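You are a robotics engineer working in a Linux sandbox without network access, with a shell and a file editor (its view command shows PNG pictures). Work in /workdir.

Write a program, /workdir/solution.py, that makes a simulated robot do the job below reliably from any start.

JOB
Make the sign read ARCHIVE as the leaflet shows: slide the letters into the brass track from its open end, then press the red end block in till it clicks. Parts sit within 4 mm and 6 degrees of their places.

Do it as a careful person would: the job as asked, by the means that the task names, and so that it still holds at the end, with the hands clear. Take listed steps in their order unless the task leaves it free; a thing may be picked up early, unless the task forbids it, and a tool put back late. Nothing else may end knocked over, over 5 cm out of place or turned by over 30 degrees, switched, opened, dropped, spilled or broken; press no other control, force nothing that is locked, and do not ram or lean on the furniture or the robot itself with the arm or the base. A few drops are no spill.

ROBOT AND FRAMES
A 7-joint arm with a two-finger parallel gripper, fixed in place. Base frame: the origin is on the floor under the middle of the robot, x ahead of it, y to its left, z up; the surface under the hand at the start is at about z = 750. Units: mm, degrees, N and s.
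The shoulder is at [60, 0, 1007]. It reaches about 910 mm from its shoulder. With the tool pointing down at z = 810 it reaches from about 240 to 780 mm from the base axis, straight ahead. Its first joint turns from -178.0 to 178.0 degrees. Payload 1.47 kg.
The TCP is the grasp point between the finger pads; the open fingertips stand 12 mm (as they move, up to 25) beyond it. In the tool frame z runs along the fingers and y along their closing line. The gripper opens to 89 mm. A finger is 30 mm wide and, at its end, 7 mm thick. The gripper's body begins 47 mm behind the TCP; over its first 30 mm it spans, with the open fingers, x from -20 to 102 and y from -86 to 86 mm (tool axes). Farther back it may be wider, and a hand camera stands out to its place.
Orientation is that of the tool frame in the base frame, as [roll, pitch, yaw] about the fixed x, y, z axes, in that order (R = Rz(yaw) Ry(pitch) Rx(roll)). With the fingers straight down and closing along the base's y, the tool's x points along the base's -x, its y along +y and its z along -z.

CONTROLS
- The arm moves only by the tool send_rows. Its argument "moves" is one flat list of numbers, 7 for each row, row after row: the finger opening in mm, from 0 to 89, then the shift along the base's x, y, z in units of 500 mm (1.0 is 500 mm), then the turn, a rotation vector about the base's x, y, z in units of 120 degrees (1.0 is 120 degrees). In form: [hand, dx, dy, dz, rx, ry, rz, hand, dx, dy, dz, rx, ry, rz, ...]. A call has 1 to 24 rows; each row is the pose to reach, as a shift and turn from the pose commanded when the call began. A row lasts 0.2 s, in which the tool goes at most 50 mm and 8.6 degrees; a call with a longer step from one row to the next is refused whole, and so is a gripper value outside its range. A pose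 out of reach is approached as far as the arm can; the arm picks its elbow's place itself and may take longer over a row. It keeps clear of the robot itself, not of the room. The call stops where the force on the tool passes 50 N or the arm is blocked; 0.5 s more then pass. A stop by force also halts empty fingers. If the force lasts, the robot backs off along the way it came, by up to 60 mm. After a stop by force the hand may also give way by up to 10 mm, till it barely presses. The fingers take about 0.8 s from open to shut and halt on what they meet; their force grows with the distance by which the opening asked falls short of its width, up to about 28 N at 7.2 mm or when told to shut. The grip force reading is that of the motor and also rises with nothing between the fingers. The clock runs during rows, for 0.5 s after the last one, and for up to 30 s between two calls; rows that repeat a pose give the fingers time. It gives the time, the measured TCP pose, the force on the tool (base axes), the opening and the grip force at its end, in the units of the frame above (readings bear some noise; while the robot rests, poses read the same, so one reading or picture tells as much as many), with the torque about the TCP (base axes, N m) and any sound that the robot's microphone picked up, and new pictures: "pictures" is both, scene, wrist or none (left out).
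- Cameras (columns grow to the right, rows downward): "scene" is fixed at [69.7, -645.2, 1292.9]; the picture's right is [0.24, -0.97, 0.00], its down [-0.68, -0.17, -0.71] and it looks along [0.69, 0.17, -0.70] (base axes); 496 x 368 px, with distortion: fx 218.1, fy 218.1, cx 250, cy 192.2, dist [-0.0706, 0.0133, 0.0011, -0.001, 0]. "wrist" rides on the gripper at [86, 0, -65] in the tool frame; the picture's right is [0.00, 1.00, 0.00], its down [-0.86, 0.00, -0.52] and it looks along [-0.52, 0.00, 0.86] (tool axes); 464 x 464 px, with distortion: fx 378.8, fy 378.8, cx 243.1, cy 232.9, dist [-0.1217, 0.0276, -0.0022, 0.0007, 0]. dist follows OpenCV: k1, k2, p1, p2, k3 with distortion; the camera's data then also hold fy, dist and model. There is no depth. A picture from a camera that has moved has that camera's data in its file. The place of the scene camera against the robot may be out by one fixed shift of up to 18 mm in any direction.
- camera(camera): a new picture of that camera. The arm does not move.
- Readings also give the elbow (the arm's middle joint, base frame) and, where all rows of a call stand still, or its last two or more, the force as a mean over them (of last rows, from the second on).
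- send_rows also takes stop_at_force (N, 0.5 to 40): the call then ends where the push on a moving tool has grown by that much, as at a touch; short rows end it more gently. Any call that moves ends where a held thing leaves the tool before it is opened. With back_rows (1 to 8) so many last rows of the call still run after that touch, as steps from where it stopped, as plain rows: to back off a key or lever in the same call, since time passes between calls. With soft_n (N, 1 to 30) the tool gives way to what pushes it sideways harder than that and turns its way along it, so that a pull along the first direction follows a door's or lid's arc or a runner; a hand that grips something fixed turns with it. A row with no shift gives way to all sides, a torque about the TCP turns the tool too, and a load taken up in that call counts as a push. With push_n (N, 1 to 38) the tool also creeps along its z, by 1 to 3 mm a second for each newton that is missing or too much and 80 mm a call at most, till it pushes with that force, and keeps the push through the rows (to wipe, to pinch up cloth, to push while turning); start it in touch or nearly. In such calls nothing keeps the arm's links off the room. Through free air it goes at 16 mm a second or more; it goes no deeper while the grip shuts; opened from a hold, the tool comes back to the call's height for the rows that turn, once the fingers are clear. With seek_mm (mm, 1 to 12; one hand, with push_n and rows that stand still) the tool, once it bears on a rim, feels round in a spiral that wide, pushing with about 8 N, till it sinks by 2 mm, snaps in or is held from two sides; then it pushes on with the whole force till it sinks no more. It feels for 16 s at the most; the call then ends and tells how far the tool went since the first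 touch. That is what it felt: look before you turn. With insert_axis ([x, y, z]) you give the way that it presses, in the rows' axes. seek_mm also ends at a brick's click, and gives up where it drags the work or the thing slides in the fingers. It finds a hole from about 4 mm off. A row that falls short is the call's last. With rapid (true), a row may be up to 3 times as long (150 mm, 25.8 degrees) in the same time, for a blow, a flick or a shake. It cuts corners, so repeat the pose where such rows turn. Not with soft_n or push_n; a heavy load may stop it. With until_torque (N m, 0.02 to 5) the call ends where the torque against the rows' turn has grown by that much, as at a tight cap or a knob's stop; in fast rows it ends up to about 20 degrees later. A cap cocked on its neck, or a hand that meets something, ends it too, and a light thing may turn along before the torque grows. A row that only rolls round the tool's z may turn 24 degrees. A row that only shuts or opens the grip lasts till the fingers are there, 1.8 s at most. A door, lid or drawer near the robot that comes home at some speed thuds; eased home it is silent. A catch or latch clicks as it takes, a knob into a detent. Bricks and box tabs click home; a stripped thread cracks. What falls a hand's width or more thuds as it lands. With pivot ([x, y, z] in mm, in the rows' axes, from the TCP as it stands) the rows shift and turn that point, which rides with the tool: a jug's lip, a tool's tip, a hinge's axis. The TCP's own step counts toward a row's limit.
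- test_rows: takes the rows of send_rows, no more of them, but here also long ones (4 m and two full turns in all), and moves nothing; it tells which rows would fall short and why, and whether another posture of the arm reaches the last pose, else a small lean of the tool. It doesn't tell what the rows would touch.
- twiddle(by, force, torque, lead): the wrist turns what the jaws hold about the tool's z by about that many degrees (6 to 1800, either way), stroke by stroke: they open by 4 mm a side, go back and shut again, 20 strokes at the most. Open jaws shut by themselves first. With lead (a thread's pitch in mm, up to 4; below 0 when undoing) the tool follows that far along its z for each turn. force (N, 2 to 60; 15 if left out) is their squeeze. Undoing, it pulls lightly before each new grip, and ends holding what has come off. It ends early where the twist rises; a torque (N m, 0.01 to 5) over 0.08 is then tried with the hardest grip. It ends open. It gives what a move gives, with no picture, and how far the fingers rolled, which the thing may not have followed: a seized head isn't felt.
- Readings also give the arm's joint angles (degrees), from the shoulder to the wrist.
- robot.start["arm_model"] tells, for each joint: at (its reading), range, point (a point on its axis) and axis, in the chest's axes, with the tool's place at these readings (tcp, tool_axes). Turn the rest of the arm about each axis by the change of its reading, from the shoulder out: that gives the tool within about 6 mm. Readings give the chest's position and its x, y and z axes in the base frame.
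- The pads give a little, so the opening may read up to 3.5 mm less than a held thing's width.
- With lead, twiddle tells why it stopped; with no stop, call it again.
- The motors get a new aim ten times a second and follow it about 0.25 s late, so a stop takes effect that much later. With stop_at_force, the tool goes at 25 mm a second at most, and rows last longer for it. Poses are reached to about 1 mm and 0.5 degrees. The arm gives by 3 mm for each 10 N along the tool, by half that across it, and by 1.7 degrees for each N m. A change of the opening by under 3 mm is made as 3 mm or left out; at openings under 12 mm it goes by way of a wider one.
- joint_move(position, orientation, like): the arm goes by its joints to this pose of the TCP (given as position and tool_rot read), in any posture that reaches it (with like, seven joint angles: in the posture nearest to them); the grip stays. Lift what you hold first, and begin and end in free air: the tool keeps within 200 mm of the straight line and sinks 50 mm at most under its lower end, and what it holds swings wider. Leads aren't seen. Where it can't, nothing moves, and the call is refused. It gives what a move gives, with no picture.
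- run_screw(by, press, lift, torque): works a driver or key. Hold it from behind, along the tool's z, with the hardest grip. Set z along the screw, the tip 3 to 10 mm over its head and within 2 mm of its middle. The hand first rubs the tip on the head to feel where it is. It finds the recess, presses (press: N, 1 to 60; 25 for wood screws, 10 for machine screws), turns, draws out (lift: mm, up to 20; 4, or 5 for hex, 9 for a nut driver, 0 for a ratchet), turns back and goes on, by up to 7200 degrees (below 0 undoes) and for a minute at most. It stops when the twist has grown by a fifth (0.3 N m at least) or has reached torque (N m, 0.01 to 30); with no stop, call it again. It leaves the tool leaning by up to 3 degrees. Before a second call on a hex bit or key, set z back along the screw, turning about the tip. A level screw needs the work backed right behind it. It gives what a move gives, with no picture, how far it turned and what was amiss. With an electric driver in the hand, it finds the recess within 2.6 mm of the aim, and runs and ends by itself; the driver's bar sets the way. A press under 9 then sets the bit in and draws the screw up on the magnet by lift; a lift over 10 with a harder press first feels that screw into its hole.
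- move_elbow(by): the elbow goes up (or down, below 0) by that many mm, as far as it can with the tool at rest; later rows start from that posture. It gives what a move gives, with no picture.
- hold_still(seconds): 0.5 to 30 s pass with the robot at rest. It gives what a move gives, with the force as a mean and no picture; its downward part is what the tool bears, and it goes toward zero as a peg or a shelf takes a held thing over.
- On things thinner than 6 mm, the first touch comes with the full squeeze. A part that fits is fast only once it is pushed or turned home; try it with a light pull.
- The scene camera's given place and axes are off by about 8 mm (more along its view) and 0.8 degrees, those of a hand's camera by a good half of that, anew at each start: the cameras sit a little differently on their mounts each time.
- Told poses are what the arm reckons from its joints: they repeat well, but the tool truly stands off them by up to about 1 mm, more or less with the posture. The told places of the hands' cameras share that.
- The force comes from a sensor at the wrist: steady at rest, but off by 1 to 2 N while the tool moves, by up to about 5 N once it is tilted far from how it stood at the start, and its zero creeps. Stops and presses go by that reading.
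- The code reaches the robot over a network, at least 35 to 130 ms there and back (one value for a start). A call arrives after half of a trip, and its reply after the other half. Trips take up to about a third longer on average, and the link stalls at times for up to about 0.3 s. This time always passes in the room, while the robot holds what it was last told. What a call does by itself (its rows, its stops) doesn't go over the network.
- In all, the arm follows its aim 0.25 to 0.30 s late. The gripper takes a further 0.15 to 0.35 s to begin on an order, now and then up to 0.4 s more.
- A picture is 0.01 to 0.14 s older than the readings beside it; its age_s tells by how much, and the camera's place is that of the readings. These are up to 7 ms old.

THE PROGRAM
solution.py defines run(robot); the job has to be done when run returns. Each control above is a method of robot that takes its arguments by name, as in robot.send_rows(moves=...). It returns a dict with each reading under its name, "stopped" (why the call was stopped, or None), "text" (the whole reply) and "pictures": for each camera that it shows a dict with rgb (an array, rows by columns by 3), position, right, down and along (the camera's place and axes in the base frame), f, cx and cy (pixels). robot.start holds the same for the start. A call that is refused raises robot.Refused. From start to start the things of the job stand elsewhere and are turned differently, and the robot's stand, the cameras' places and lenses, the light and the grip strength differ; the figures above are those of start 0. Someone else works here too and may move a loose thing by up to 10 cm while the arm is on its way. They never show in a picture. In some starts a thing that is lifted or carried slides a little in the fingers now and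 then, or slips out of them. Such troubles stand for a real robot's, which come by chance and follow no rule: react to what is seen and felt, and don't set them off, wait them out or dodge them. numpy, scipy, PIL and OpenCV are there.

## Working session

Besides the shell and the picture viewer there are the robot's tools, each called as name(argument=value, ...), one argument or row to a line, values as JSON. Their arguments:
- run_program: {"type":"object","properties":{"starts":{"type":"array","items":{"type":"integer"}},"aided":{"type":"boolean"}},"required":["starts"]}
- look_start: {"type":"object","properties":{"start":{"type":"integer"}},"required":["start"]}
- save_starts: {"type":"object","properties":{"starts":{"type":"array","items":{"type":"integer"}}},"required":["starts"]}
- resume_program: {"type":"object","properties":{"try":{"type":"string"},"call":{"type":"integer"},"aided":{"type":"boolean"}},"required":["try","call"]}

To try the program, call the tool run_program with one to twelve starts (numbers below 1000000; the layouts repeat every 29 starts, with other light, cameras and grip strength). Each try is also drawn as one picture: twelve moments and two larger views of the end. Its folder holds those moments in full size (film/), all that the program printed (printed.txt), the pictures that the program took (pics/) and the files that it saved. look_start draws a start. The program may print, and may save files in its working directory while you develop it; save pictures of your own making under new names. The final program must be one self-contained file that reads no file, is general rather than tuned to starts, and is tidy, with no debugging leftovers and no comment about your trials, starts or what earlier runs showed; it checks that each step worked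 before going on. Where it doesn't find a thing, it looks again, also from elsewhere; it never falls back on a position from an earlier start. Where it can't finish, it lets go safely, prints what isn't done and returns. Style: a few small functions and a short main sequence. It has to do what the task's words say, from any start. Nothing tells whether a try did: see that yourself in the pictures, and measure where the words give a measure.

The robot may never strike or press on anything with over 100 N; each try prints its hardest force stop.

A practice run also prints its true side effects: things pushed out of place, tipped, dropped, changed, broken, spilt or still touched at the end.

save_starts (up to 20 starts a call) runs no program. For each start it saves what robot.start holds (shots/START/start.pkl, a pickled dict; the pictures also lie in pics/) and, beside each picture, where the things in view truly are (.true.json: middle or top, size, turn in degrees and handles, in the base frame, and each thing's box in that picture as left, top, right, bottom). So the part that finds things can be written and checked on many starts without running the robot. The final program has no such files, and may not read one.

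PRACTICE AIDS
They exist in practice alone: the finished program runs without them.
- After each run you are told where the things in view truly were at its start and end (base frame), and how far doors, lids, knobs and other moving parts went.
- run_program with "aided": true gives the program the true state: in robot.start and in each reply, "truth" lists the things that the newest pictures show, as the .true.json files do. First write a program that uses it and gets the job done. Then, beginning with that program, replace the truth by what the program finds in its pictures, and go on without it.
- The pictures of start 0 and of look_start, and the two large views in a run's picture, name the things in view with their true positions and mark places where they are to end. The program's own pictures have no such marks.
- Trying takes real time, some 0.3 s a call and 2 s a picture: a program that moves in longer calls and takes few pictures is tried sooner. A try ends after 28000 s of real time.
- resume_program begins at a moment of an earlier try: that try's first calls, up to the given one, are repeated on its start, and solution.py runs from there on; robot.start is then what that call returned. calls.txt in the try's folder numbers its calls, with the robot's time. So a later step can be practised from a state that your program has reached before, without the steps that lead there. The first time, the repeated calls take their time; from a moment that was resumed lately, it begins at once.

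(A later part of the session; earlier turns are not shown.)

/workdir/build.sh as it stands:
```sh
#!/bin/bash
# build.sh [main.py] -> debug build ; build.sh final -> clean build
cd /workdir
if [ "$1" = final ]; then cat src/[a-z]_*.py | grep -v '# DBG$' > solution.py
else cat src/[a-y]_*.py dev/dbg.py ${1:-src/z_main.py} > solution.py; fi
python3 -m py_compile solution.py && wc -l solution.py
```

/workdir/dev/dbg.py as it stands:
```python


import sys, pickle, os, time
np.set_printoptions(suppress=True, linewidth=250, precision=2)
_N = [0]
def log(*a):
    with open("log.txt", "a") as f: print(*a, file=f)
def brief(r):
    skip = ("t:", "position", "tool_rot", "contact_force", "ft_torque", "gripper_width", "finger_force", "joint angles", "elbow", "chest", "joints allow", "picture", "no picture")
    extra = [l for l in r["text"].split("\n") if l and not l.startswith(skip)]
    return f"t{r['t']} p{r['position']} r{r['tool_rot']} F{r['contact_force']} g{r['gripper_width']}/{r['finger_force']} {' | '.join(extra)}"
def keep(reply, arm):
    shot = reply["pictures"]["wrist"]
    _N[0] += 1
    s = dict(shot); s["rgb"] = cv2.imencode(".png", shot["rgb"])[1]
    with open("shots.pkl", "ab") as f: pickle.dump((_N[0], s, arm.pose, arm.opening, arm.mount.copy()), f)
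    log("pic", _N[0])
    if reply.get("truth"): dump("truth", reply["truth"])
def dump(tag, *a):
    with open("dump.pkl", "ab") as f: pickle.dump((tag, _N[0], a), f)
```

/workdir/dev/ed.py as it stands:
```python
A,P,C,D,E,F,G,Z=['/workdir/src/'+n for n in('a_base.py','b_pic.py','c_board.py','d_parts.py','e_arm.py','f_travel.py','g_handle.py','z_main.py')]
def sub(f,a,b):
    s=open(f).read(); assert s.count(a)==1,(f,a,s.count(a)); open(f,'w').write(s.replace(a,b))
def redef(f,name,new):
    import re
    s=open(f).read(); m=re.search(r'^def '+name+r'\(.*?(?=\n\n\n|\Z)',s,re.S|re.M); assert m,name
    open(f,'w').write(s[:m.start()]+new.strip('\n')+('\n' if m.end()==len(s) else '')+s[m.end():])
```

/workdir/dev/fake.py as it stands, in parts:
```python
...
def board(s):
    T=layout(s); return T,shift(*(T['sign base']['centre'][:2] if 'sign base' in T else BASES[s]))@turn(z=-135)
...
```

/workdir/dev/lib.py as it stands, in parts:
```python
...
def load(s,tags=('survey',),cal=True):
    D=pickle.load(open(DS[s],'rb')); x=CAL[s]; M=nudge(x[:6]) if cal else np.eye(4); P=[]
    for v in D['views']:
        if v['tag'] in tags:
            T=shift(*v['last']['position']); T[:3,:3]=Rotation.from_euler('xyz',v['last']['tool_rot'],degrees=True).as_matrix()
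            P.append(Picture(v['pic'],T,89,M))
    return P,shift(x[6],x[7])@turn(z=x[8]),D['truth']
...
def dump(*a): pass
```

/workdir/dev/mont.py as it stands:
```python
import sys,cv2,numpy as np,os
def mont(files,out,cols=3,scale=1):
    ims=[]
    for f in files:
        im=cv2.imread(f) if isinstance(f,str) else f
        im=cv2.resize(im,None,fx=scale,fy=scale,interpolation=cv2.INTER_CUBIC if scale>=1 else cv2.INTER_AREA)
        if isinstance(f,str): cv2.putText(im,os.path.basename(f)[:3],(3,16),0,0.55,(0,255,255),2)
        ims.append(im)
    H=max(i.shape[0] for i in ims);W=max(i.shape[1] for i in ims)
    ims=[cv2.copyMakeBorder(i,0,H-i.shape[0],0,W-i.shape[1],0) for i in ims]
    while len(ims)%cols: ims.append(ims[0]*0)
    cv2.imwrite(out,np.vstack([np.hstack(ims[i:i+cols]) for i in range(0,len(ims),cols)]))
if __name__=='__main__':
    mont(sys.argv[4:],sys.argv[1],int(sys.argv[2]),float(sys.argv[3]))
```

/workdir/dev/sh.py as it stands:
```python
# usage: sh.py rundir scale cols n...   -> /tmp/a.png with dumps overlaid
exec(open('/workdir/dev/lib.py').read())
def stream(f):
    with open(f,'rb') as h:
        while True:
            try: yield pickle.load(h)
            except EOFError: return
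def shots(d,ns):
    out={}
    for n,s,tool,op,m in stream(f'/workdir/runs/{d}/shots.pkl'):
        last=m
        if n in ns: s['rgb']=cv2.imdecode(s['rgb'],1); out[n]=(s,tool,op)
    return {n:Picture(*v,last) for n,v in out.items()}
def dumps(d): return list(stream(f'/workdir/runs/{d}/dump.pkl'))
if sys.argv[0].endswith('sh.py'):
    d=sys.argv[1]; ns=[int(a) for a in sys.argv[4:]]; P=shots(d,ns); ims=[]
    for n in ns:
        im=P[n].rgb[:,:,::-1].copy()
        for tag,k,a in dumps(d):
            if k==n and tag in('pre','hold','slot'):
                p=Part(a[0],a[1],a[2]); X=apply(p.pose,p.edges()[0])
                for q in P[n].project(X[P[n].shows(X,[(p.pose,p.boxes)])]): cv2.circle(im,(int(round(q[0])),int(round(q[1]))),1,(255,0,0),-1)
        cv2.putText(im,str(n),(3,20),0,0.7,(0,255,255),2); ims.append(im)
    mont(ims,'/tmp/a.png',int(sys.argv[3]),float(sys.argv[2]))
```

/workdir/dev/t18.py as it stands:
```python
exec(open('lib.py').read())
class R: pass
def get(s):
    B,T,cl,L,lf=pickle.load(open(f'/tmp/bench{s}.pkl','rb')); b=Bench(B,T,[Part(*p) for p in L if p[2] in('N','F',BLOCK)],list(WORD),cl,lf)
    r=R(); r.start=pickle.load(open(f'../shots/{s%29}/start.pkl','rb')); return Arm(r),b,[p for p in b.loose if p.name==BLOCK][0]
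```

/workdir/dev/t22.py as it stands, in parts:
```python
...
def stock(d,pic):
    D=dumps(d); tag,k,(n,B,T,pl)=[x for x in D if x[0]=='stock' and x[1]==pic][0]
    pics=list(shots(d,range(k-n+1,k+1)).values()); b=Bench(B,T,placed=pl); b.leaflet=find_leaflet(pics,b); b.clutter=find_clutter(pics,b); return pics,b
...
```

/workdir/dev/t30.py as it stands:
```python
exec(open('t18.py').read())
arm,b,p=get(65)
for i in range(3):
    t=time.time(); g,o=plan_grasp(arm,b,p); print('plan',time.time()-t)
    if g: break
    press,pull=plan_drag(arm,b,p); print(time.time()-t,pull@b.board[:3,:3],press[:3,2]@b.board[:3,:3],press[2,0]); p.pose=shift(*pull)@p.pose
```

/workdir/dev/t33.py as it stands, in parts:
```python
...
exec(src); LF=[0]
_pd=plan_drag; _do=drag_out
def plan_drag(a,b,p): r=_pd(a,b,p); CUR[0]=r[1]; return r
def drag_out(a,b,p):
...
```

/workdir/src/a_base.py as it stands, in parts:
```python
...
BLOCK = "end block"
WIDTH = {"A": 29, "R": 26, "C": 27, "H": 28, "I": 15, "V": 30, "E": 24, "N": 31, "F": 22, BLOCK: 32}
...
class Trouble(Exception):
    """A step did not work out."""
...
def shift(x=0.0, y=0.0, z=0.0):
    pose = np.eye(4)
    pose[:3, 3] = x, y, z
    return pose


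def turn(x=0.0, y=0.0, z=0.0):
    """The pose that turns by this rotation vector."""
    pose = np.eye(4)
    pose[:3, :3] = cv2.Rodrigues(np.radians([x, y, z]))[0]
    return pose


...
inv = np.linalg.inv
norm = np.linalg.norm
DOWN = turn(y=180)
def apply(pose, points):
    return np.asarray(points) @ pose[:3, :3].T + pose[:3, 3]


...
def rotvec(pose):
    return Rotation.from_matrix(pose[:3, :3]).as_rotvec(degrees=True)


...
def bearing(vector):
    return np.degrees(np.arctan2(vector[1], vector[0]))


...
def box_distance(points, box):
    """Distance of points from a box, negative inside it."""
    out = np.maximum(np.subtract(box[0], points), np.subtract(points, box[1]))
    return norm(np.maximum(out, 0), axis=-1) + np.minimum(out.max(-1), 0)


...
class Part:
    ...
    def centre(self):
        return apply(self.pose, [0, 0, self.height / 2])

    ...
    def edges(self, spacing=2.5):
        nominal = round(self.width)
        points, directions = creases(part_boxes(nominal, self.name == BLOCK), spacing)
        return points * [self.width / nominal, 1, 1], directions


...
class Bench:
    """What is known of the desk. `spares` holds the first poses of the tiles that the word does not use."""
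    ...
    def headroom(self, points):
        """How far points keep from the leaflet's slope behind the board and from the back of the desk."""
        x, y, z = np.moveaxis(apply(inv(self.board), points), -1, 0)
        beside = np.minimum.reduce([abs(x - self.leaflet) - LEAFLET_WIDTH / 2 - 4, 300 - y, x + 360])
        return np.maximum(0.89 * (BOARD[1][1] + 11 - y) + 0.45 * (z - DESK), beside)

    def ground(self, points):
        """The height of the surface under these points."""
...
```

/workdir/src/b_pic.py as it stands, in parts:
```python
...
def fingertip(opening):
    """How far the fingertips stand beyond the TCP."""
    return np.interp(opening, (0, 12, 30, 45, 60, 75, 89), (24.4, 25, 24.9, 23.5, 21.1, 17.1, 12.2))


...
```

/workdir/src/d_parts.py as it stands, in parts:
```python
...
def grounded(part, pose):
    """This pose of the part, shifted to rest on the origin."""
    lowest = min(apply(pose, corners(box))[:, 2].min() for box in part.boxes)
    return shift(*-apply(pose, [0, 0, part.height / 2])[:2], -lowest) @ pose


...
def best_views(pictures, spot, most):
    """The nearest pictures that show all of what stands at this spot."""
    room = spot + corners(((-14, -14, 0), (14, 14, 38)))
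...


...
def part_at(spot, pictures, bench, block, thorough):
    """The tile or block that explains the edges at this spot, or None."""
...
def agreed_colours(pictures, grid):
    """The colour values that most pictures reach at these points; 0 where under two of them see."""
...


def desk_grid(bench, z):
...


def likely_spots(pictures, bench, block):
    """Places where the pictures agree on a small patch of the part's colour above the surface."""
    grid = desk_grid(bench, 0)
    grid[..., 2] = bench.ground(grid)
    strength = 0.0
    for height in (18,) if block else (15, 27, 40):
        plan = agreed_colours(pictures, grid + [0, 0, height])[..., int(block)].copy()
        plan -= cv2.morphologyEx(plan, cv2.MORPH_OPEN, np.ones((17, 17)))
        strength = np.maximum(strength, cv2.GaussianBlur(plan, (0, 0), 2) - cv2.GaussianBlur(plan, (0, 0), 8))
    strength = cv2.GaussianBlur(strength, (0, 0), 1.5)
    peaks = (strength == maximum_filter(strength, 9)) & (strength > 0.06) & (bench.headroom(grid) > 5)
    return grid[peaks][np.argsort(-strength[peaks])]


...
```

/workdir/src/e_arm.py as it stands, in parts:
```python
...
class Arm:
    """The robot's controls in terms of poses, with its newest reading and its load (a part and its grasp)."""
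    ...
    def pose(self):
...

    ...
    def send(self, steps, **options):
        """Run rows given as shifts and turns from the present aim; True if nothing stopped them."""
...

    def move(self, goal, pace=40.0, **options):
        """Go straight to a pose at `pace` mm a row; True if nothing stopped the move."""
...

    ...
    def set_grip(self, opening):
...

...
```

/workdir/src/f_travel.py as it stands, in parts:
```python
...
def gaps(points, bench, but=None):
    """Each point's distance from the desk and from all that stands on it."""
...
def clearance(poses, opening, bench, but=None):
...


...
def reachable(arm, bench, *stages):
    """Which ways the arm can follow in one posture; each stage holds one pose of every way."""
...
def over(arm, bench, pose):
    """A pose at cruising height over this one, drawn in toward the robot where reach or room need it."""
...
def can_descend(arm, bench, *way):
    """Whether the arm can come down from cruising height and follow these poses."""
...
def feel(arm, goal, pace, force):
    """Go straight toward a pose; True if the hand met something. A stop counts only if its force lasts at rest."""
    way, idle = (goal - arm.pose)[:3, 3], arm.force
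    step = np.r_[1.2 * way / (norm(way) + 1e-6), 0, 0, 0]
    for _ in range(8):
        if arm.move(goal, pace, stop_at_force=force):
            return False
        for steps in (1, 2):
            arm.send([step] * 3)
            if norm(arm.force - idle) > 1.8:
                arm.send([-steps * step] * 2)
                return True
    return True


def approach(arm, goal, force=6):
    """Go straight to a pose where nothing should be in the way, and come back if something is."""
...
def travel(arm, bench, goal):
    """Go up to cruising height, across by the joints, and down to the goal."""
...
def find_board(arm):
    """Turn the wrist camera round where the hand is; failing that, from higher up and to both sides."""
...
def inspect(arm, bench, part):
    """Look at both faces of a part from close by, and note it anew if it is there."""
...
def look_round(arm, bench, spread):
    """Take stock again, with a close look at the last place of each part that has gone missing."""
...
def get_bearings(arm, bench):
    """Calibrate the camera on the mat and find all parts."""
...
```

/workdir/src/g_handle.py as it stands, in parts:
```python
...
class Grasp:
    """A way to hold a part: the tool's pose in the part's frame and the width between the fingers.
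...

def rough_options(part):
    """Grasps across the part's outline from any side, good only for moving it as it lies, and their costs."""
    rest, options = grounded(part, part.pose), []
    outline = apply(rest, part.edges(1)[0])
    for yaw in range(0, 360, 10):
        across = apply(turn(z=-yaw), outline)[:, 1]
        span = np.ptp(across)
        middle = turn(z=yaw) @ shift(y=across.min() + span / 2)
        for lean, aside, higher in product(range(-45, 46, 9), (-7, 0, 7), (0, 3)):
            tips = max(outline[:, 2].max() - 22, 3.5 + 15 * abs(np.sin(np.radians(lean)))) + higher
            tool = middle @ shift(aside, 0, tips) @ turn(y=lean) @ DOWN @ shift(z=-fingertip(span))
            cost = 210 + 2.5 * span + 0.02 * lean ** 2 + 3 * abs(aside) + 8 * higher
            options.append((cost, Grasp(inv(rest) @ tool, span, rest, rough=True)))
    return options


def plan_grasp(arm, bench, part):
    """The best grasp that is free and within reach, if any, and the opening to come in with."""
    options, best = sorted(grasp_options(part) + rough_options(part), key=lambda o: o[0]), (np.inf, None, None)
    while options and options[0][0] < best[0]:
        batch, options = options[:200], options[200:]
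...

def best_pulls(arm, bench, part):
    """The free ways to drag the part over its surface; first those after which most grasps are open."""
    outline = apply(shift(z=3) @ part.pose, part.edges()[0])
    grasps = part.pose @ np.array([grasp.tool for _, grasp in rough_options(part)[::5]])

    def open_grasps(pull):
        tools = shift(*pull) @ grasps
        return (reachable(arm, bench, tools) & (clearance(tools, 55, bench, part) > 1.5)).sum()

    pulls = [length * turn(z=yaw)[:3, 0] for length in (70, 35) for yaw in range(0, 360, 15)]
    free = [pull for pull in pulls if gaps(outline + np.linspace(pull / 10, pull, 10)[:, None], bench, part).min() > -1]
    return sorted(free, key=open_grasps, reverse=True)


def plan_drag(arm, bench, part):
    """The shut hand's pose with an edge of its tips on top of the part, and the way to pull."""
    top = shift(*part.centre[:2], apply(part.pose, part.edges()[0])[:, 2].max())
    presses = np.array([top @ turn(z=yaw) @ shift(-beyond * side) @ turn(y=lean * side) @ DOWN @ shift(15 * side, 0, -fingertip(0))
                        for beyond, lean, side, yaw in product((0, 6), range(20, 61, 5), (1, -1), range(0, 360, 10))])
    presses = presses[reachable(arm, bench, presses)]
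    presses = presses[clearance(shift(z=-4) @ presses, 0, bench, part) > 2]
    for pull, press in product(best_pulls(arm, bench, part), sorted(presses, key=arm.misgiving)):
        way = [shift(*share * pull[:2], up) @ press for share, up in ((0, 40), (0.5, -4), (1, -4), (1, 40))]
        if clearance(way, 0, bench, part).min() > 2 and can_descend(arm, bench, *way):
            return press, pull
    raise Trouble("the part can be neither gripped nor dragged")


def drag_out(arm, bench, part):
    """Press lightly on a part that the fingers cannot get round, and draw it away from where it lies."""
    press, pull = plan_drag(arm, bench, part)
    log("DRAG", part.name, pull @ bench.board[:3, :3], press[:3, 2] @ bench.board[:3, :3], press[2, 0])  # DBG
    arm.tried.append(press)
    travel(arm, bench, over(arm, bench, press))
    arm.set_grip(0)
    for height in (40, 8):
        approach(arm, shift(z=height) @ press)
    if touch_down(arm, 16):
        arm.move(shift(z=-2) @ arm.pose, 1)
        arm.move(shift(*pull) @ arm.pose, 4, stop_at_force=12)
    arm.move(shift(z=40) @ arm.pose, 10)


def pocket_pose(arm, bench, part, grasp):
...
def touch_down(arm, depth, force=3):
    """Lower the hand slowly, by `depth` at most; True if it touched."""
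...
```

```bash
cd /workdir/dev; cat t22.py; awk '/^pic 225$/{f=1} f&&/^cand|^PARTS/{print} f&&/^PARTS/{exit}' ../runs/022_start65/log.txt | grep -v "fit \[0\.[0-3]" | cut -c1-170
```

```text
import sys; A=sys.argv[1:]; sys.argv=['x']
exec(open('sh.py').read())
VERB[0]=0
def stock(d,pic):
    D=dumps(d); tag,k,(n,B,T,pl)=[x for x in D if x[0]=='stock' and x[1]==pic][0]
    pics=list(shots(d,range(k-n+1,k+1)).values()); b=Bench(B,T,placed=pl); b.leaflet=find_leaflet(pics,b); b.clutter=find_clutter(pics,b); return pics,b
if A:
  ims=[]
  for d,pic,c,blk in (('014_start17',80,(-56,-279,750),1),('014_start17',167,(234,-201,750),1),('014_start35',122,(155,-144,750),0),('014_start35',225,(-110,97,762),0),('014_start42',54,(316,39,750),0)):
    pics,b=stock(d,pic); w=apply(b.board,c); sp=likely_spots(pics,b,bool(blk)); ds=norm((sp-w)[:,:2],axis=1) if len(sp) else np.array([999])
    print(d,c,'views',len(best_views(pics,w,30)),'spots',len(sp),'nearest',ds.argmin(),ds.min().round())
    VERB[0]=1
    if ds.min()<30: part_at(sp[ds.argmin()],pics,b,bool(blk))
    VERB[0]=0
  g=desk_grid(b,770); cnt=sum(p.shows(g) for p in pics)[::-1]
  for r,y in zip(cnt[::12,::14],np.arange(279,-331,-36)): print(f'{y:5d}',''.join(f'{min(v,9)}' for v in r))
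cand [-26. -97. 765.] V 30 up [-1. -0. -0.] fit [0.66 0.67 0.75] 292 6 pale 0.97 [(0.24, 'H'), (0.88, 'V')]
cand [168. -88. 763.] R 26 up [1.   0.01 0.  ] fit [0.61 0.64 0.73] 257 6 pale 0.97 [(0.39, 'E'), (0.76, 'R')]
cand [-268.   70.  782.] None 24.1 up [ 0.   -0.01  1.  ] fit [0.68 0.6  0.58] 223 6 pale 0.97 
cand [ 30. 108. 782.] I 15 up [0.01 0.01 1.  ] fit [0.55 0.75 0.64] 139 4 pale 0.74 [(-0.3, 'A'), (0.91, 'I')]
cand [-55.  76. 782.] A 29 up [-0.01 -0.    1.  ] fit [0.61 0.59 0.62] 206 6 pale 0.90 [(0.31, 'R'), (0.74, 'A')]
cand [-233.  -35.  782.] C 27 up [0. 0. 1.] fit [0.84 0.64 0.53] 291 6 pale 0.97 [(0.5, 'E'), (0.88, 'C')]
cand [163. -11. 782.] H 28 up [-0.01 -0.    1.  ] fit [0.73 0.76 0.57] 272 6 pale 0.97 [(0.52, 'N'), (0.96, 'H')]
cand [135.  97. 782.] F 22 up [-0.01  0.02  1.  ] fit [0.69 0.59 0.52] 168 5 pale 0.84 [(0.61, 'E'), (0.93, 'F')]
cand [-91.   0. 798.] None 25.6 up [-0.01  1.   -0.03] fit [0.46 0.56 0.55] 91 4 pale 0.37 [(-0.0, 'E'), (0.11, 'A')]
cand [-262.  -41.  756.] None 27.5 up [-0.07  0.99 -0.08] fit [0.53 0.21 0.41] 64 6 pale 0.73 
cand [-100.  -20.  803.] None 25.7 up [ 0.03 -0.05  1.  ] fit [0.44 0.26 0.25] 11 4 pale 0.93 [(0.15, 'R'), (0.21, 'A')]
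cand [306. 221. 758.] end block 32 up [ 0.    0.98 -0.18] fit [0.61 0.42 0.68] 98 3 pale 0.33 
cand [-80. 114. 777.] None 27.7 up [-1.    0.01  0.01] fit [0.41 0.05 0.37] 12 2 pale 0.85 
PARTS [('V', 30, [206, -423, 765], -0.0), ('C', 27, [397, -320, 782], 1.0), ('H', 28, [134, -618, 782], 1.0), ('R', 26, [76, -567, 763], 0.0), ('A', 29, [350, -525, 782],
```

```bash
cd /workdir/dev; cat > t34.py <<'E'
import sys; sys.argv=['x']
exec(open('t22.py').read())
for d,pic,c in (('022_start65',225,(-110,97,762)),('022_start65',288,(-110,97,762)),('022_start65',158,(31,109,762)),('022_start65',33,(-110,97,762))):
    pics,b=stock(d,pic); w=apply(b.board,c); sp=likely_spots(pics,b,False); ds=norm((sp-w)[:,:2],axis=1)
    print(d,c,'views',len(best_views(pics,w,30)),'spots',len(sp),'nearest',ds.argmin(),ds.min().round(), 'heading',bearing((inv(b.board)@pics[0].tool)[:,0]).round())
    VERB[0]=1
    if ds.min()<30: part_at(sp[ds.argmin()],pics,b,False,False)
    VERB[0]=0
    if pic==225:
        g=desk_grid(b,0); g[...,2]=b.ground(g); im=np.vstack([agreed_colours(pics,g+[0,0,h])[::-1,:,0][20:160] for h in (15,27,40)])
        cv2.imwrite('/tmp/a.png',cv2.resize(np.uint8(im*255),None,fx=2,fy=2))
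E
python3 t34.py
```

```text
022_start65 (-110, 97, 762) views 5 spots 51 nearest 5 26.0 heading -172.0
cand [-81. 117. 774.] None 27.9 up [-1.   -0.01 -0.01] fit [0.34 0.05 0.48] 11 2 pale 0.85 
022_start65 (-110, 97, 762) views 2 spots 43 nearest 5 27.0 heading -156.0
cand [-81. 114. 774.] None 29.1 up [-1.    0.01 -0.  ] fit [0.26 0.02 0.41] -5 3 pale 0.89 
022_start65 (31, 109, 762) views 1 spots 45 nearest 8 1.0 heading -156.0
022_start65 (-110, 97, 762) views 6 spots 48 nearest 3 5.0 heading 180.0
lean 195 -1
cand [-110.   97.  782.] N 31 up [-0.01  0.01  1.  ] fit [0.61 0.35 0.62] 195 6 pale 0.81 [(0.54, 'H'), (0.88, 'N')]
```

View /tmp/a.png

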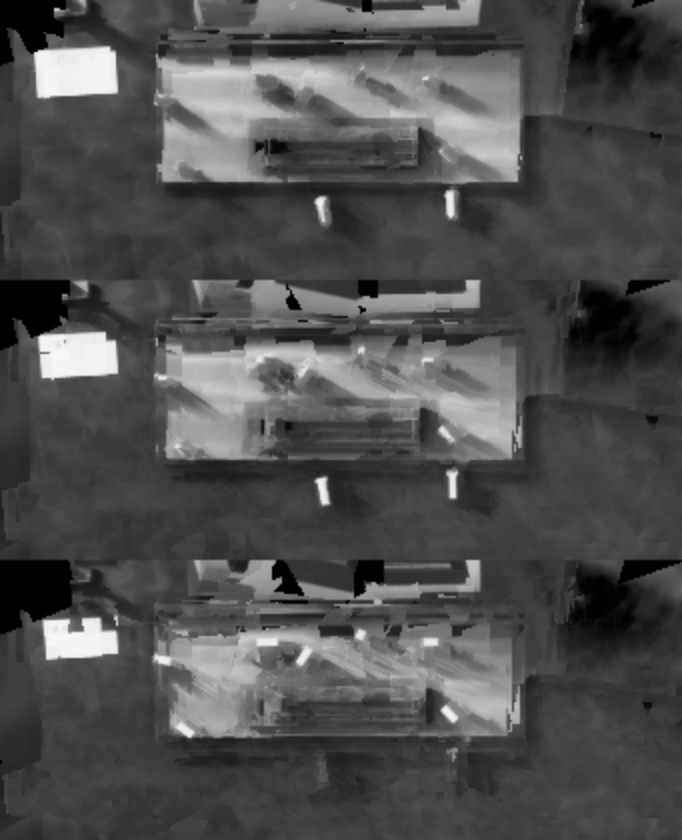

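```bash
cd /workdir/dev; cat t25.py; cat > t35.py <<'E'
# cache plan views of all surveys
import sys; AA=sys.argv[1:]; sys.argv=['x']
exec(open('t22.py').read())
out=[]
R=[d.split('/')[-1] for d in sorted(glob.glob('/workdir/runs/01[45]*')+glob.glob('/workdir/runs/02[02]*'))][int(AA[0])::2]
for d in R:
    T={}
    for t,k,a in dumps(d):
        if t=='truth':
            for x in a[0]: T[x['name']]=x
        if t=='stock':
            pics,b=stock(d,k); g=desk_grid(b,0); g[...,2]=b.ground(g)
            tr={n.split()[1].upper():x['centre'] for n,x in T.items() if n.startswith('letter') and n.split()[1].upper() in WIDTH and n.split()[1].upper() not in a[3]}
            views={n:len(best_views(pics,np.r_[c[:2],b.ground(np.array(c))],30)) for n,c in tr.items()}
            out.append((d,k,round(bearing((inv(b.board)@pics[0].tool)[:,0])),g,b.headroom(g),[agreed_colours(pics,g+[0,0,h]) for h in (15,27,40)],tr,views,b.board,b.track,b.placed))
pickle.dump(out,open(f'/tmp/plans{AA[0]}.pkl','wb'))
E
(python3 t35.py 0 & python3 t35.py 1; wait)
cat > t36.py <<'E'
exec(open('lib.py').read())
S=pickle.load(open('/tmp/plans0.pkl','rb'))+pickle.load(open('/tmp/plans1.pkl','rb')); print(len(S))
G=lambda p,s:cv2.GaussianBlur(p,(0,0),s)
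def st(plan):
    plan=plan[...,0].copy(); plan-=cv2.morphologyEx(plan,cv2.MORPH_OPEN,np.ones((17,17))); return G(plan,2)-G(plan,8)
def old(g,h,P):
    s=G(np.max([st(p) for p in P],0),1.5); pk=(s==maximum_filter(s,9))&(s>0.06)&(h>5); return g[pk][np.argsort(-s[pk])]
def new(g,h,P,blur=1.5,size=9):
    s=np.array([G(st(p),blur) for p in P]); s=(s*(s==maximum_filter(s,(1,9,9)))).max(0)
    pk=(s==maximum_filter(s,size))&(s>0.06)&(h>5); return g[pk][np.argsort(-s[pk])]
for nm,f in (('old',old),('new',new),('new7',lambda *a:new(*a,size=7)),('new sharp',lambda *a:new(*a,blur=0.5,size=7))):
    bad=[]; ranks=[]; dist=[]
    for d,k,hd,g,h,P,tr,views,B,T,pl in S:
        sp=np.array(list(filter(Bench(B,T,placed=pl).vacant,f(g,h,P))))
        for n,c in tr.items():
            if views[n]<2: continue
            ds=norm((sp-c)[:,:2],axis=1); near=np.flatnonzero(ds<14)
            if not len(near) or near[0]>24: bad.append((d[:3]+d[9:],k,hd,n,int(ds.argmin()),round(ds.min())))
            else: ranks.append(near[0]); dist.append(ds[near[0]])
    print(nm,len(ranks),np.percentile(ranks,[50,90,99,100]),np.percentile(dist,[50,90,99]),bad)
E
python3 t36.py
```

```text
# offline re-run of all stock-takes vs truth: t25.py part nparts runs...
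import sys; AA=sys.argv[1:]; sys.argv=['x']
exec(open('t22.py').read())
jobs=[]
for d in sorted(sum((glob.glob(f'/workdir/runs/{a}*') for a in AA[2:]),[])):
    d=d.split('/')[-1]; T={}
    for t,k,a in dumps(d):
        if t=='truth':
            for x in a[0]: T[x['name']]=x
        if t=='stock': jobs.append((d,k,dict(T)))
N=0;t0=time.time(); jobs=jobs[int(AA[0])::int(AA[1])]
for d,k,T in jobs:
    pics,b=stock(d,k); find_parts(pics,b); used=set()
    for n,x in T.items():
        nm=BLOCK if n==BLOCK else n.split()[1].upper() if n.startswith('letter') else None
        if not nm or nm in b.placed: continue
        c=np.array(x['centre']); p=min(b.loose,key=lambda p:norm(c-p.centre)); e=norm(c-p.centre); N+=1
        tl=np.degrees(np.arccos(min(p.pose[2,2],1)))
        if e<15: used.add(p)
        if e>15: print(d[4:],k,nm,apply(inv(b.board),c).round(),x['tilt'],'MISSED views',len(best_views(pics,c-[0,0,10],9)))
        elif e>2.5 or abs(tl-x['tilt'])>6 or p.name not in(nm,None): print(d[4:],k,nm,p.name,f'err {e:.1f} tilt {tl:.0f} vs',x['tilt'],round(p.fit,2))
    for p in set(b.loose)-used: print(d[4:],k,'FALSE',p.name,apply(inv(b.board),p.centre).round(),round(p.fit,2),round(p.evidence))
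print(N,'parts',round((time.time()-t0)/len(jobs),1),'s each')
78
old 477 [ 5. 10. 18. 21.] [2.34 5.02 9.8 ] [('02265', 225, -172, 'N', 5, 25), ('02265', 288, -156, 'N', 5, 26), ('02265', 354, -172, 'N', 6, 23), ('02265', 387, 170, 'I', 25, 4)]
new 480 [ 5. 11. 19. 22.] [2.25 5.09 9.8 ] [('02265', 387, 170, 'I', 30, 4)]
new7 480 [ 5.   12.   20.21 23.  ] [2.25 5.09 9.8 ] [('02265', 387, 170, 'I', 31, 4)]
new sharp 481 [ 5. 11. 15. 21.] [ 2.32  7.06 12.14] []
```

```bash
cd /workdir/dev; cat > /tmp/e4.py <<'E'
exec(open('/workdir/dev/ed.py').read())
sub(D,'''        strength = np.maximum(strength, cv2.GaussianBlur(plan, (0, 0), 2) - cv2.GaussianBlur(plan, (0, 0), 8))
    strength = cv2.GaussianBlur(strength, (0, 0), 1.5)
    peaks = (strength == maximum_filter(strength, 9))''','''        blobs = cv2.GaussianBlur(plan, (0, 0), 2.2) - cv2.GaussianBlur(plan, (0, 0), 8)
        strength = np.maximum(strength, blobs * (blobs == maximum_filter(blobs, 9)))
    peaks = (strength == maximum_filter(strength, 7))''')
redef(G,'rough_options','''
def rough_options(part):
    """Grasps across the part's outline from any side, good only for moving it as it lies, and their costs."""
    rest, options = grounded(part, part.pose), []
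    outline = apply(rest, part.edges(1)[0])
    for yaw in range(0, 360, 10):
        across = apply(turn(z=-yaw), outline)[:, 1]
        span = np.ptp(across)
        middle = turn(z=yaw) @ shift(y=across.min() + span / 2)
        pad = (-15, -99, -15), (15, 99, fingertip(span))
        touched = [outline[abs(across - end) < 2] for end in (across.min(), across.max())]
        for lean, aside, higher in product(range(-63, 64, 9), range(-15, 16, 5), (0, 3)):
            tips = max(outline[:, 2].max() - 22, 3 + 15 * abs(np.sin(np.radians(lean)))) + higher
            tool = middle @ shift(aside, 0, tips) @ turn(y=lean) @ DOWN @ shift(z=-fingertip(span))
            bite = min(-box_distance(apply(inv(tool), points), pad).min() for points in (*touched, outline.mean(0)))
            if bite > 1.5:
                cost = 190 + 2.5 * span + 0.02 * lean ** 2 + abs(aside) + 120 / min(bite, 8)
                options.append((cost, Grasp(inv(rest) @ tool, span, rest, rough=True)))
    return options
''')
E
python3 /tmp/e4.py; python3 t30.py; (timeout 550 python3 t33.py 1 50 > /tmp/o1 2>&1 &  timeout 550 python3 t33.py 2 50 > /tmp/o2 2>&1; wait); cat /tmp/o1 /tmp/o2
```

```text
plan 2.4955244064331055
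7.964849948883057 [ 67.6  -18.19   0.  ] [ 0.18  0.68 -0.71] 0.7071067811865474
GRASP end block 386 span 36.996229897889236 open 58.996229897889236 tool in part [ 0.91 -0.1  -0.41 -0.31 -0.81 -0.49  5.1  22.98 13.29] lean [ 45.  45. 101.]
plan 1.6861419677734375
12 end block rest 2 [281. 183.] 14 r 793 ok4drag
8 end block rest 2 [289. 178.] 152 r 813 ok4drag
18 end block rest 2 [305.  96.] 123 r 796 ok5drag
18 end block rest 2 [302.  90.] -111 r 790 ok4drag
8 end block rest 2 [309. 192.] 71 r 835 ok4drag
6 end block rest 2 [211.  69.] -27 r 704 ok4drag
2 end block rest 2 [301.  86.] 98 r 786 ok5drag
15 end block rest 2 [280. 192.] 138 r 756 ok4drag
4 end block rest 2 [274. 193.] 98 r 852 1 the arm has no clear way
2 end block rest 2 [295.  76.] 77 r 775 ok4drag
6 end block rest 2 [276. 178.] -146 r 830 ok4drag
{'ok4drag': 8, 'ok3': 34, 'ok4': 2, 'ok2': 3, 'ok5drag': 2, '1 the arm has no clear way': 1} 413
25 end block rest 2 [304.  55.] -110 r 732 ok4drag
25 end block rest 2 [280. 182.] 158 r 839 ok4drag
7 end block rest 2 [305.  85.] 80 r 788 ok4drag
7 end block rest 2 [273. 203.] 34 r 860 ok4drag
2 end block rest 2 [294. 178.] -141 r 852 ok4drag
6 end block rest 2 [292.  75.] 127 r 751 ok3drag
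{'ok3': 37, 'ok4drag': 5, 'ok2': 6, 'ok4': 1, 'ok3drag': 1} 359
```

```bash
cd /workdir/runs; for s in 65 36; do grep -A18 "^DRAG" 022_start$s/log.txt | grep "^send\|^DRAG" | grep -v "g88" | sed 's/stopped in row/STOP/; s/ r\[[^]]*\]//; s/stop_at_force/f/' | cut -c1-150; done
```

```text
DRAG end block [ 67.6  -18.18   0.  ] [ 0.18  0.68 -0.71] 0.7071067811865474
send [0. 0. 0. 0. 0. 0.] 3 {} t152.8 p[226.2, -806.6, 895.3] F[0.2, 1.0, 0.2] g0.0/22.8 mean force: [0.18, 0.87, 0.24]
send [  0.1   0.2 -57.4   0.1   0.1  -0.1] 13 {'f': 6} t156.0 p[226.4, -806.4, 837.2] F[0.2, 1.1, 0.1] g0.0/22.9 
send [ -0.1  -0.  -31.3   0.1   0.1  -0.1] 8 {'f': 6} t158.2 p[226.0, -806.5, 806.1] F[0.2, 1.2, -0.1] g0.0/23.2 
send [  0.   0. -16.  -0.  -0.   0.] 15 {'f': 3} t161.8 p[226.2, -806.4, 789.8] F[0.2, 1.4, 0.2] g0.0/22.9 
send [ 0.  0. 40.  0.  0.  0.] 5 {} t163.5 p[226.8, -806.1, 830.5] F[0.0, 1.0, 0.1] g0.0/22.7 
send [ 0.   0.  64.5  0.   0.   0. ] 4 {} t164.9 p[226.6, -806.6, 895.2] F[0.1, 0.8, 0.1] g0.0/23.1 
DRAG end block [ 17.47 -30.33   0.  ] [ 0.35  0.74 -0.57] 0.8191520442889917
send [0. 0. 0. 0. 0. 0.] 3 {} t429.6 p[198.8, -862.5, 895.2] F[0.1, 0.8, -0.7] g0.0/22.4 mean force: [0.0, 0.81, -0.75]
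send [ -0.   -0.1 -59.8   0.1  -0.1   0.3] 13 {'f': 6} t432.8 p[198.5, -863.1, 835.1] F[0.0, 0.5, -0.4] g0.0/22.7 
send [  0.3   0.5 -31.7  -0.1  -0.1  -0.3] 8 {'f': 6} t435.0 p[198.7, -862.3, 803.6] F[0.3, 0.6, -0.6] g0.0/22.4 
send [  0.   0. -16.   0.  -0.  -0.] 15 {'f': 3} t438.2 p[199.3, -862.5, 793.5] F[-0.4, 0.9, 0.3] g0.0/23.0 STOP 13: the force on the tool changed by 
send [ 0.   0.  -1.2  0.   0.   0. ] 3 {} t439.4 p[199.3, -862.6, 793.4] F[0.0, 1.4, 1.8] g0.0/23.1 mean force: [-0.11, 1.27, 1.4]
send [-0.  -0.   1.2 -0.  -0.  -0. ] 2 {} t440.5 p[199.3, -862.5, 793.4] F[0.1, 0.8, 0.9] g0.0/22.2 
send [ 0.  0. -2.  0. -0. -0.] 3 {} t441.7 p[199.2, -862.9, 793.5] F[0.0, 1.4, 2.3] g0.0/22.8 
send [-33.8   9.1   0.   -0.   -0.    0. ] 10 {'f': 12} t444.3 p[165.2, -852.6, 791.5] F[0.0, 0.7, -0.5] g0.0/22.8 
send [ 0.  0. 40.  0.  0.  0.] 5 {} t445.9 p[165.4, -853.6, 831.5] F[0.2, 0.8, -0.7] g0.0/22.6 
send [ 0.   0.  63.5  0.   0.   0. ] 4 {} t447.7 p[165.5, -852.8, 894.2] F[-0.2, 0.7, -0.8] g0.0/22.8 
DRAG end block [ 17.47 -30.33   0.  ] [ 0.35  0.74 -0.57] 0.8191520442889917
send [0. 0. 0. 0. 0. 0.] 3 {} t720.1 p[203.2, -865.8, 894.2] F[0.3, 0.2, -0.8] g0.0/23.0 mean force: [0.28, 0.31, -0.8]
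send [ -0.3   0.3 -58.5  -0.1  -0.2  -0.1] 13 {'f': 6} t723.4 p[202.5, -865.0, 836.3] F[0.2, 0.5, -0.9] g0.0/22.2 
send [  0.4  -0.5 -32.6   0.1   0.2  -0.1] 8 {'f': 6} t725.6 p[203.0, -865.5, 802.9] F[0.6, 0.4, -0.8] g0.0/22.9 
send [  0.   0. -16.  -0.  -0.   0.] 15 {'f': 3} t729.1 p[202.5, -865.7, 790.3] F[0.4, 0.7, 0.5] g0.0/22.7 STOP 15: the force on the tool changed by a
send [ 0.   0.  -1.2  0.   0.   0. ] 3 {} t730.4 p[202.5, -865.9, 790.4] F[0.4, 1.0, 1.8] g0.0/22.6 mean force: [0.54, 0.87, 1.21]
send [-0.  -0.   1.2 -0.  -0.  -0. ] 2 {} t731.4 p[202.5, -865.8, 790.4] F[0.5, 0.6, 0.7] g0.0/22.6 
send [ 0.  0. -2. -0. -0.  0.] 3 {} t732.6 p[202.6, -866.2, 790.4] F[0.2, 1.3, 2.5] g0.0/22.8 
send [-33.8   9.1   0.    0.   -0.    0. ] 10 {'f': 12} t735.2 p[168.9, -856.6, 787.7] F[0.7, 0.1, -1.0] g0.0/22.7 
send [ 0.  0. 40. -0. -0.  0.] 5 {} t736.9 p[168.4, -856.3, 828.1] F[0.6, 0.1, -0.5] g0.0/23.0 
send [ 0.   0.  66.9 -0.  -0.   0. ] 4 {} t738.3 p[168.8, -856.5, 894.4] F[0.4, 0.4, -1.0] g0.0/22.1 
DRAG end block [ 67.62 -18.08   0.  ] [ 0.2   0.74 -0.64] 0.7660444431189779
send [0. 0. 0. 0. 0. 0.] 3 {} t153.2 p[224.6, -805.9, 895.1] F[0.3, 0.2, 0.5] g0.0/22.5 mean force: [0.3, 0.27, 0.44]
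send [  0.3  -0.3 -58.7   0.   -0.1  -0. ] 13 {'f': 6} t156.4 p[225.0, -806.0, 836.5] F[0.4, 0.1, 0.6] g0.0/22.7 
send [ -0.1  -0.2 -32.1   0.   -0.1   0.1] 8 {'f': 6} t158.6 p[224.6, -807.1, 804.1] F[0.4, 0.3, 0.6] g0.0/22.3 
send [  0.   0. -16.  -0.   0.  -0.] 15 {'f': 3} t161.6 p[224.5, -807.4, 795.2] F[0.5, 0.2, 1.7] g0.0/22.8 STOP 12: the force on the tool changed by a
send [ 0.   0.  -1.2  0.   0.   0. ] 3 {} t162.8 p[224.8, -806.6, 795.1] F[0.3, 0.2, 2.9] g0.0/22.7 mean force: [0.06, 0.36, 2.45]
send [-0.  -0.   1.2 -0.  -0.  -0. ] 2 {} t163.8 p[224.8, -806.5, 795.1] F[0.5, 0.0, 1.7] g0.0/22.8 
send [ 0.  0. -2. -0.  0. -0.] 3 {} t165.0 p[224.6, -806.9, 795.1] F[0.5, 0.4, 3.3] g0.0/22.4 
send [-60.6 -35.    0.   -0.   -0.   -0. ] 19 {'f': 12} t169.3 p[164.3, -841.9, 793.5] F[0.3, 0.1, 0.5] g0.0/22.8 
send [ 0.  0. 40.  0.  0.  0.] 5 {} t170.9 p[164.8, -841.9, 833.3] F[0.5, 0.3, 0.4] g0.0/23.2 
send [ 0.   0.  61.7 -0.   0.  -0. ] 4 {} t172.3 p[164.2, -841.8, 894.6] F[0.1, 0.3, 0.2] g0.0/22.6 
```

```bash
cd /workdir/dev; cat > /tmp/e5.py <<'E'
exec(open('/workdir/dev/ed.py').read())
redef(G,'best_pulls','''
def best_pulls(arm, bench, part):
    """The free ways to drag the part over its surface after which most grasps are open."""
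    outline = apply(shift(z=3) @ part.pose, part.edges()[0])
    grasps = part.pose @ np.array([grasp.tool for _, grasp in rough_options(part)[::5]])
    pulls = [length * turn(z=yaw)[:3, 0] for length in (30, 60) for yaw in range(0, 360, 15)]
    pulls = [pull for pull in pulls if gaps(outline + np.linspace(pull / 10, pull, 10)[:, None], bench, part).min() > -1]
    gains = np.array([(reachable(arm, bench, tools) & (clearance(tools, 50, bench, part) > 1.5)).sum()
                      for tools in (shift(*pull) @ grasps for pull in pulls)])
    return [pulls[index] for index in np.argsort(-gains)[:10] if gains[index] >= 0.3 * gains.max()]
''')
redef(G,'plan_drag','''
def plan_drag(arm, bench, part):
    """Where the shut fingertips start, behind the part or else on top of it, and the way they pull."""
    heights = apply(part.pose, part.edges()[0])[:, 2]
    hands = np.array([shift(*part.centre[:2]) @ turn(z=yaw) @ turn(y=lean) @ DOWN @ shift(15, 0, -fingertip(0))
                      for lean, yaw in product(range(20, 61, 5), range(0, 360, 10))])
    hands = np.array(sorted(hands[reachable(arm, bench, shift(z=heights.max()) @ hands)], key=lambda hand: hand[2, 2]))
    for on_top, pull in product((False, True), best_pulls(arm, bench, part) if len(hands) else []):
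        for back in (6, 3, 0) if on_top else range(15, 56, 5):
            starts = shift(*-back * pull[:2] / norm(pull), heights.max() + 3 if on_top else heights.min() + 3.5) @ hands
            for start in sorted(starts[clearance(starts, 0, bench) > 2], key=arm.misgiving):
                way = [shift(*share * pull[:2], -7 * on_top) @ start for share in np.linspace(0, 1, 5)]
                way = [shift(z=40) @ way[0], shift(z=20) @ way[0], *way, shift(z=40) @ way[-1]]
                if clearance(way, 0, bench, part).min() > 2 and can_descend(arm, bench, *way):
                    return start, pull, on_top
    raise Trouble("the part can be neither gripped nor dragged")
''')
sub(G,"    hands = np.array(sorted(hands[reachable(arm, bench, shift(z=heights.max()) @ hands)], key=lambda hand: hand[2, 2]))\n","    hands = hands[reachable(arm, bench, shift(z=heights.max()) @ hands)]\n")
redef(G,'drag_out','''
def drag_out(arm, bench, part):
    """Draw a part that the fingers cannot get round away from where it lies."""
    start, pull, on_top = plan_drag(arm, bench, part)
    log("DRAG", part.name, on_top, pull @ bench.board[:3, :3], start[:3, 2] @ bench.board[:3, :3], (apply(start, [-15, 0, 24.4]) - part.centre) @ bench.board[:3, :3])  # DBG
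    arm.tried.append(start)
    travel(arm, bench, over(arm, bench, start))
    arm.set_grip(0)
    approach(arm, shift(z=40) @ start)
    approach(arm, start, 4)
    if on_top and touch_down(arm, 14):
        arm.move(shift(z=-4) @ arm.pose, 1)
    arm.send(np.outer(np.linspace(0.05, 1, 20), [*pull, 0, 0, 0]), stop_at_force=12)
    arm.move(shift(z=45) @ arm.pose, 10)
''')
E
python3 /tmp/e5.py; sed -i 's/press,pull=plan_drag(arm,b,p); print(/press,pull,top=plan_drag(arm,b,p); print(top,/' t30.py; python3 t30.py; sed -i "s/CUR\[0\]=r\[1\]; return r/CUR[0]=r[1]; a.notes.append('top'*r[2]); return r/" t33.py; (timeout 560 python3 t33.py 1 45 > /tmp/o1 2>&1 &  timeout 560 python3 t33.py 2 45 > /tmp/o2 2>&1; wait); cat /tmp/o1 /tmp/o2
```

```text
plan 1.795475959777832
True 6.369994640350342 [ 57.94 -15.59   0.  ] [ 0.06  0.7  -0.71] 0.7071067811865469
GRASP end block 371 span 38.7883311669412 open 60.7883311669412 tool in part [ 0.71 -0.15 -0.69 -0.43 -0.87 -0.25  4.52 22.78  9.39] lean [ 36.  36. 101.]
plan 1.0715818405151367
Traceback (most recent call last):
  File "/workdir/dev/t33.py", line 21, in <module>
    report(s,B,p,2,trial(s,B,p,[]))
                   ~~~~~^^^^^^^^^^
  File "<string>", line 45, in trial
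  File "/workdir/src/g_handle.py", line 193, in pick_up
    drag_out(arm, bench, part)
    ~~~~~~~~^^^^^^^^^^^^^^^^^^
  File "/workdir/dev/t33.py", line 12, in drag_out
    _do(a,b,p); z0=b.ground(p.centre); p.pose=shift(*CUR[0])@p.pose; p.pose=shift(z=b.ground(p.centre)-z0)@p.pose
    ~~~^^^^^^^
  File "/workdir/src/g_handle.py", line 155, in drag_out
    arm.send(np.outer(np.linspace(0.05, 1, 20), [*pull, 0, 0, 0]), stop_at_force=12)
    ~~~~~~~~^^^^^^^^^^^^^^^^^^^^^^^^^^^^^^^^^^^^^^^^^^^^^^^^^^^^^^^^^^^^^^^^^^^^^^^^
  File "/workdir/src/e_arm.py", line 91, in send
    self.reading = self.robot.send_rows(moves=rows.ravel().tolist(), **options)
                   ^^^^^^^^^^^^^^^^^^^^
AttributeError: 'R' object has no attribute 'send_rows'
Traceback (most recent call last):
  File "/workdir/dev/t33.py", line 21, in <module>
    report(s,B,p,2,trial(s,B,p,[]))
                   ~~~~~^^^^^^^^^^
  File "<string>", line 45, in trial
  File "/workdir/src/g_handle.py", line 193, in pick_up
    drag_out(arm, bench, part)
    ~~~~~~~~^^^^^^^^^^^^^^^^^^
  File "/workdir/dev/t33.py", line 12, in drag_out
    _do(a,b,p); z0=b.ground(p.centre); p.pose=shift(*CUR[0])@p.pose; p.pose=shift(z=b.ground(p.centre)-z0)@p.pose
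    ~~~^^^^^^^
  File "/workdir/src/g_handle.py", line 155, in drag_out
    arm.send(np.outer(np.linspace(0.05, 1, 20), [*pull, 0, 0, 0]), stop_at_force=12)
    ~~~~~~~~^^^^^^^^^^^^^^^^^^^^^^^^^^^^^^^^^^^^^^^^^^^^^^^^^^^^^^^^^^^^^^^^^^^^^^^^
  File "/workdir/src/e_arm.py", line 91, in send
    self.reading = self.robot.send_rows(moves=rows.ravel().tolist(), **options)
                   ^^^^^^^^^^^^^^^^^^^^
AttributeError: 'R' object has no attribute 'send_rows'
```

```bash
cd /workdir/dev; cat > /tmp/e6.py <<'E'
exec(open('/workdir/dev/ed.py').read())
sub(G,"    arm.send(np.outer(np.linspace(0.05, 1, 20), [*pull, 0, 0, 0]), stop_at_force=12)\n","    arm.move(shift(*pull) @ arm.pose, 3, stop_at_force=12)\n")
E
python3 /tmp/e6.py; (timeout 560 python3 t33.py 1 45 > /tmp/o1 2>&1 &  timeout 560 python3 t33.py 2 45 > /tmp/o2 2>&1; wait); cat /tmp/o1 /tmp/o2
```

```text
12 end block rest 2 [309. 185.] 14 r 809 ok4topdrag
8 end block rest 2 [279. 181.] 152 r 811 ok4topdrag
18 end block rest 2 [307. 161.] 123 r 847 ok5topdrag
18 end block rest 2 [299. 179.] -111 r 856 ok4topdrag
8 end block rest 2 [297. 177.] 71 r 815 ok4topdrag
6 end block rest 2 [209.  79.] -27 r 711 ok4topdrag
2 end block rest 2 [298. 100.] 98 r 794 ok5topdrag
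15 end block rest 2 [268. 177.] 138 r 737 ok4topdrag
4 end block rest 2 [274. 193.] 98 r 852 1 the arm has no clear way
2 end block rest 2 [280. 204.] 77 r 865 ok4drag
6 end block rest 2 [273. 197.] -146 r 846 ok3topdrag
{'ok4topdrag': 6, 'ok3': 29, 'ok4': 2, 'ok2': 3, 'ok5topdrag': 2, '1 the arm has no clear way': 1, 'ok4drag': 1, 'ok3topdrag': 1} 432
25 end block rest 2 [307.  64.] -110 r 742 ok4drag
25 end block rest 2 [304. 175.] 158 r 842 ok4dragtop
7 end block rest 2 [305.  95.] 80 r 795 ok4dragtop
7 end block rest 2 [307.  95.] 34 r 797 ok4drag
2 end block rest 2 [282. 193.] -141 r 857 ok4dragtop
6 end block rest 2 [297.  84.] 127 r 761 ok3dragtop
{'ok3': 32, 'ok4drag': 2, 'ok4dragtop': 3, 'ok2': 6, 'ok4': 1, 'ok3dragtop': 1} 357
```

```bash
cd /workdir; cat > dev/x7.py <<'E'

def run(robot):
    arm = Arm(robot); bench = find_board(arm); get_bearings(arm, bench)
    rng = np.random.default_rng(int(abs(arm.mount[0, 3]) * 1000))
    home = [p for p in bench.loose if p.name == BLOCK][0].centre
    for i in range(12):
        try:
            part = [p for p in bench.loose if p.name == BLOCK][0]
            top = apply(part.pose, part.edges()[0])[:, 2].max()
            for _ in range(100):
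                pull = 30 * turn(z=rng.uniform(0, 360))[:3, 0]; lean = rng.choice([25, 45, 50]); yaw = bearing(-part.centre) + rng.uniform(-30, 30)
                start = shift(*part.centre[:2] - pull[:2] * (i % 3) / 10, top + 3) @ turn(z=yaw) @ turn(y=lean) @ DOWN @ shift(15, 0, -fingertip(0))
                if norm((part.centre + pull - home)[:2]) < max(32, norm((part.centre - home)[:2]) - 15) and can_descend(arm, bench, start) and clearance([start, shift(*pull) @ start], 0, bench, part).min() > 8: break
            travel(arm, bench, over(arm, bench, start)); arm.set_grip(0); approach(arm, start, 4)
            deep = (4, 8)[i % 2]
            if touch_down(arm, 14): arm.move(shift(z=-deep) @ arm.pose, 1)
            f = arm.force; z = (arm.pose - start)[2, 3]
            arm.move(shift(*pull) @ arm.pose, 3, stop_at_force=12); f2 = arm.force
            arm.move(shift(z=45) @ arm.pose, 10)
            inspect(arm, bench, part)
            new = [p for p in bench.loose if p.name == BLOCK][0]; fr = turn(z=bearing(pull))[:3, :2]
            log("EXP", "deep", deep, "back", i % 3 * 3, "lean", lean, "pull/wrist", round((bearing(pull) - yaw) % 360), "pull/part", (pull @ part.pose[:3, :3]).round(), "touch", z.round(1), "F", f[2], f2[2], "moved", ((new.centre - part.centre) @ fr).round(), "turn", norm(rotvec(inv(part.pose) @ new.pose)).round())
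        except Trouble as t: log("EXP", t)
        except IndexError: look_round(arm, bench, 0)
E
./build.sh dev/x7.py
```

```text
1541 solution.py
```

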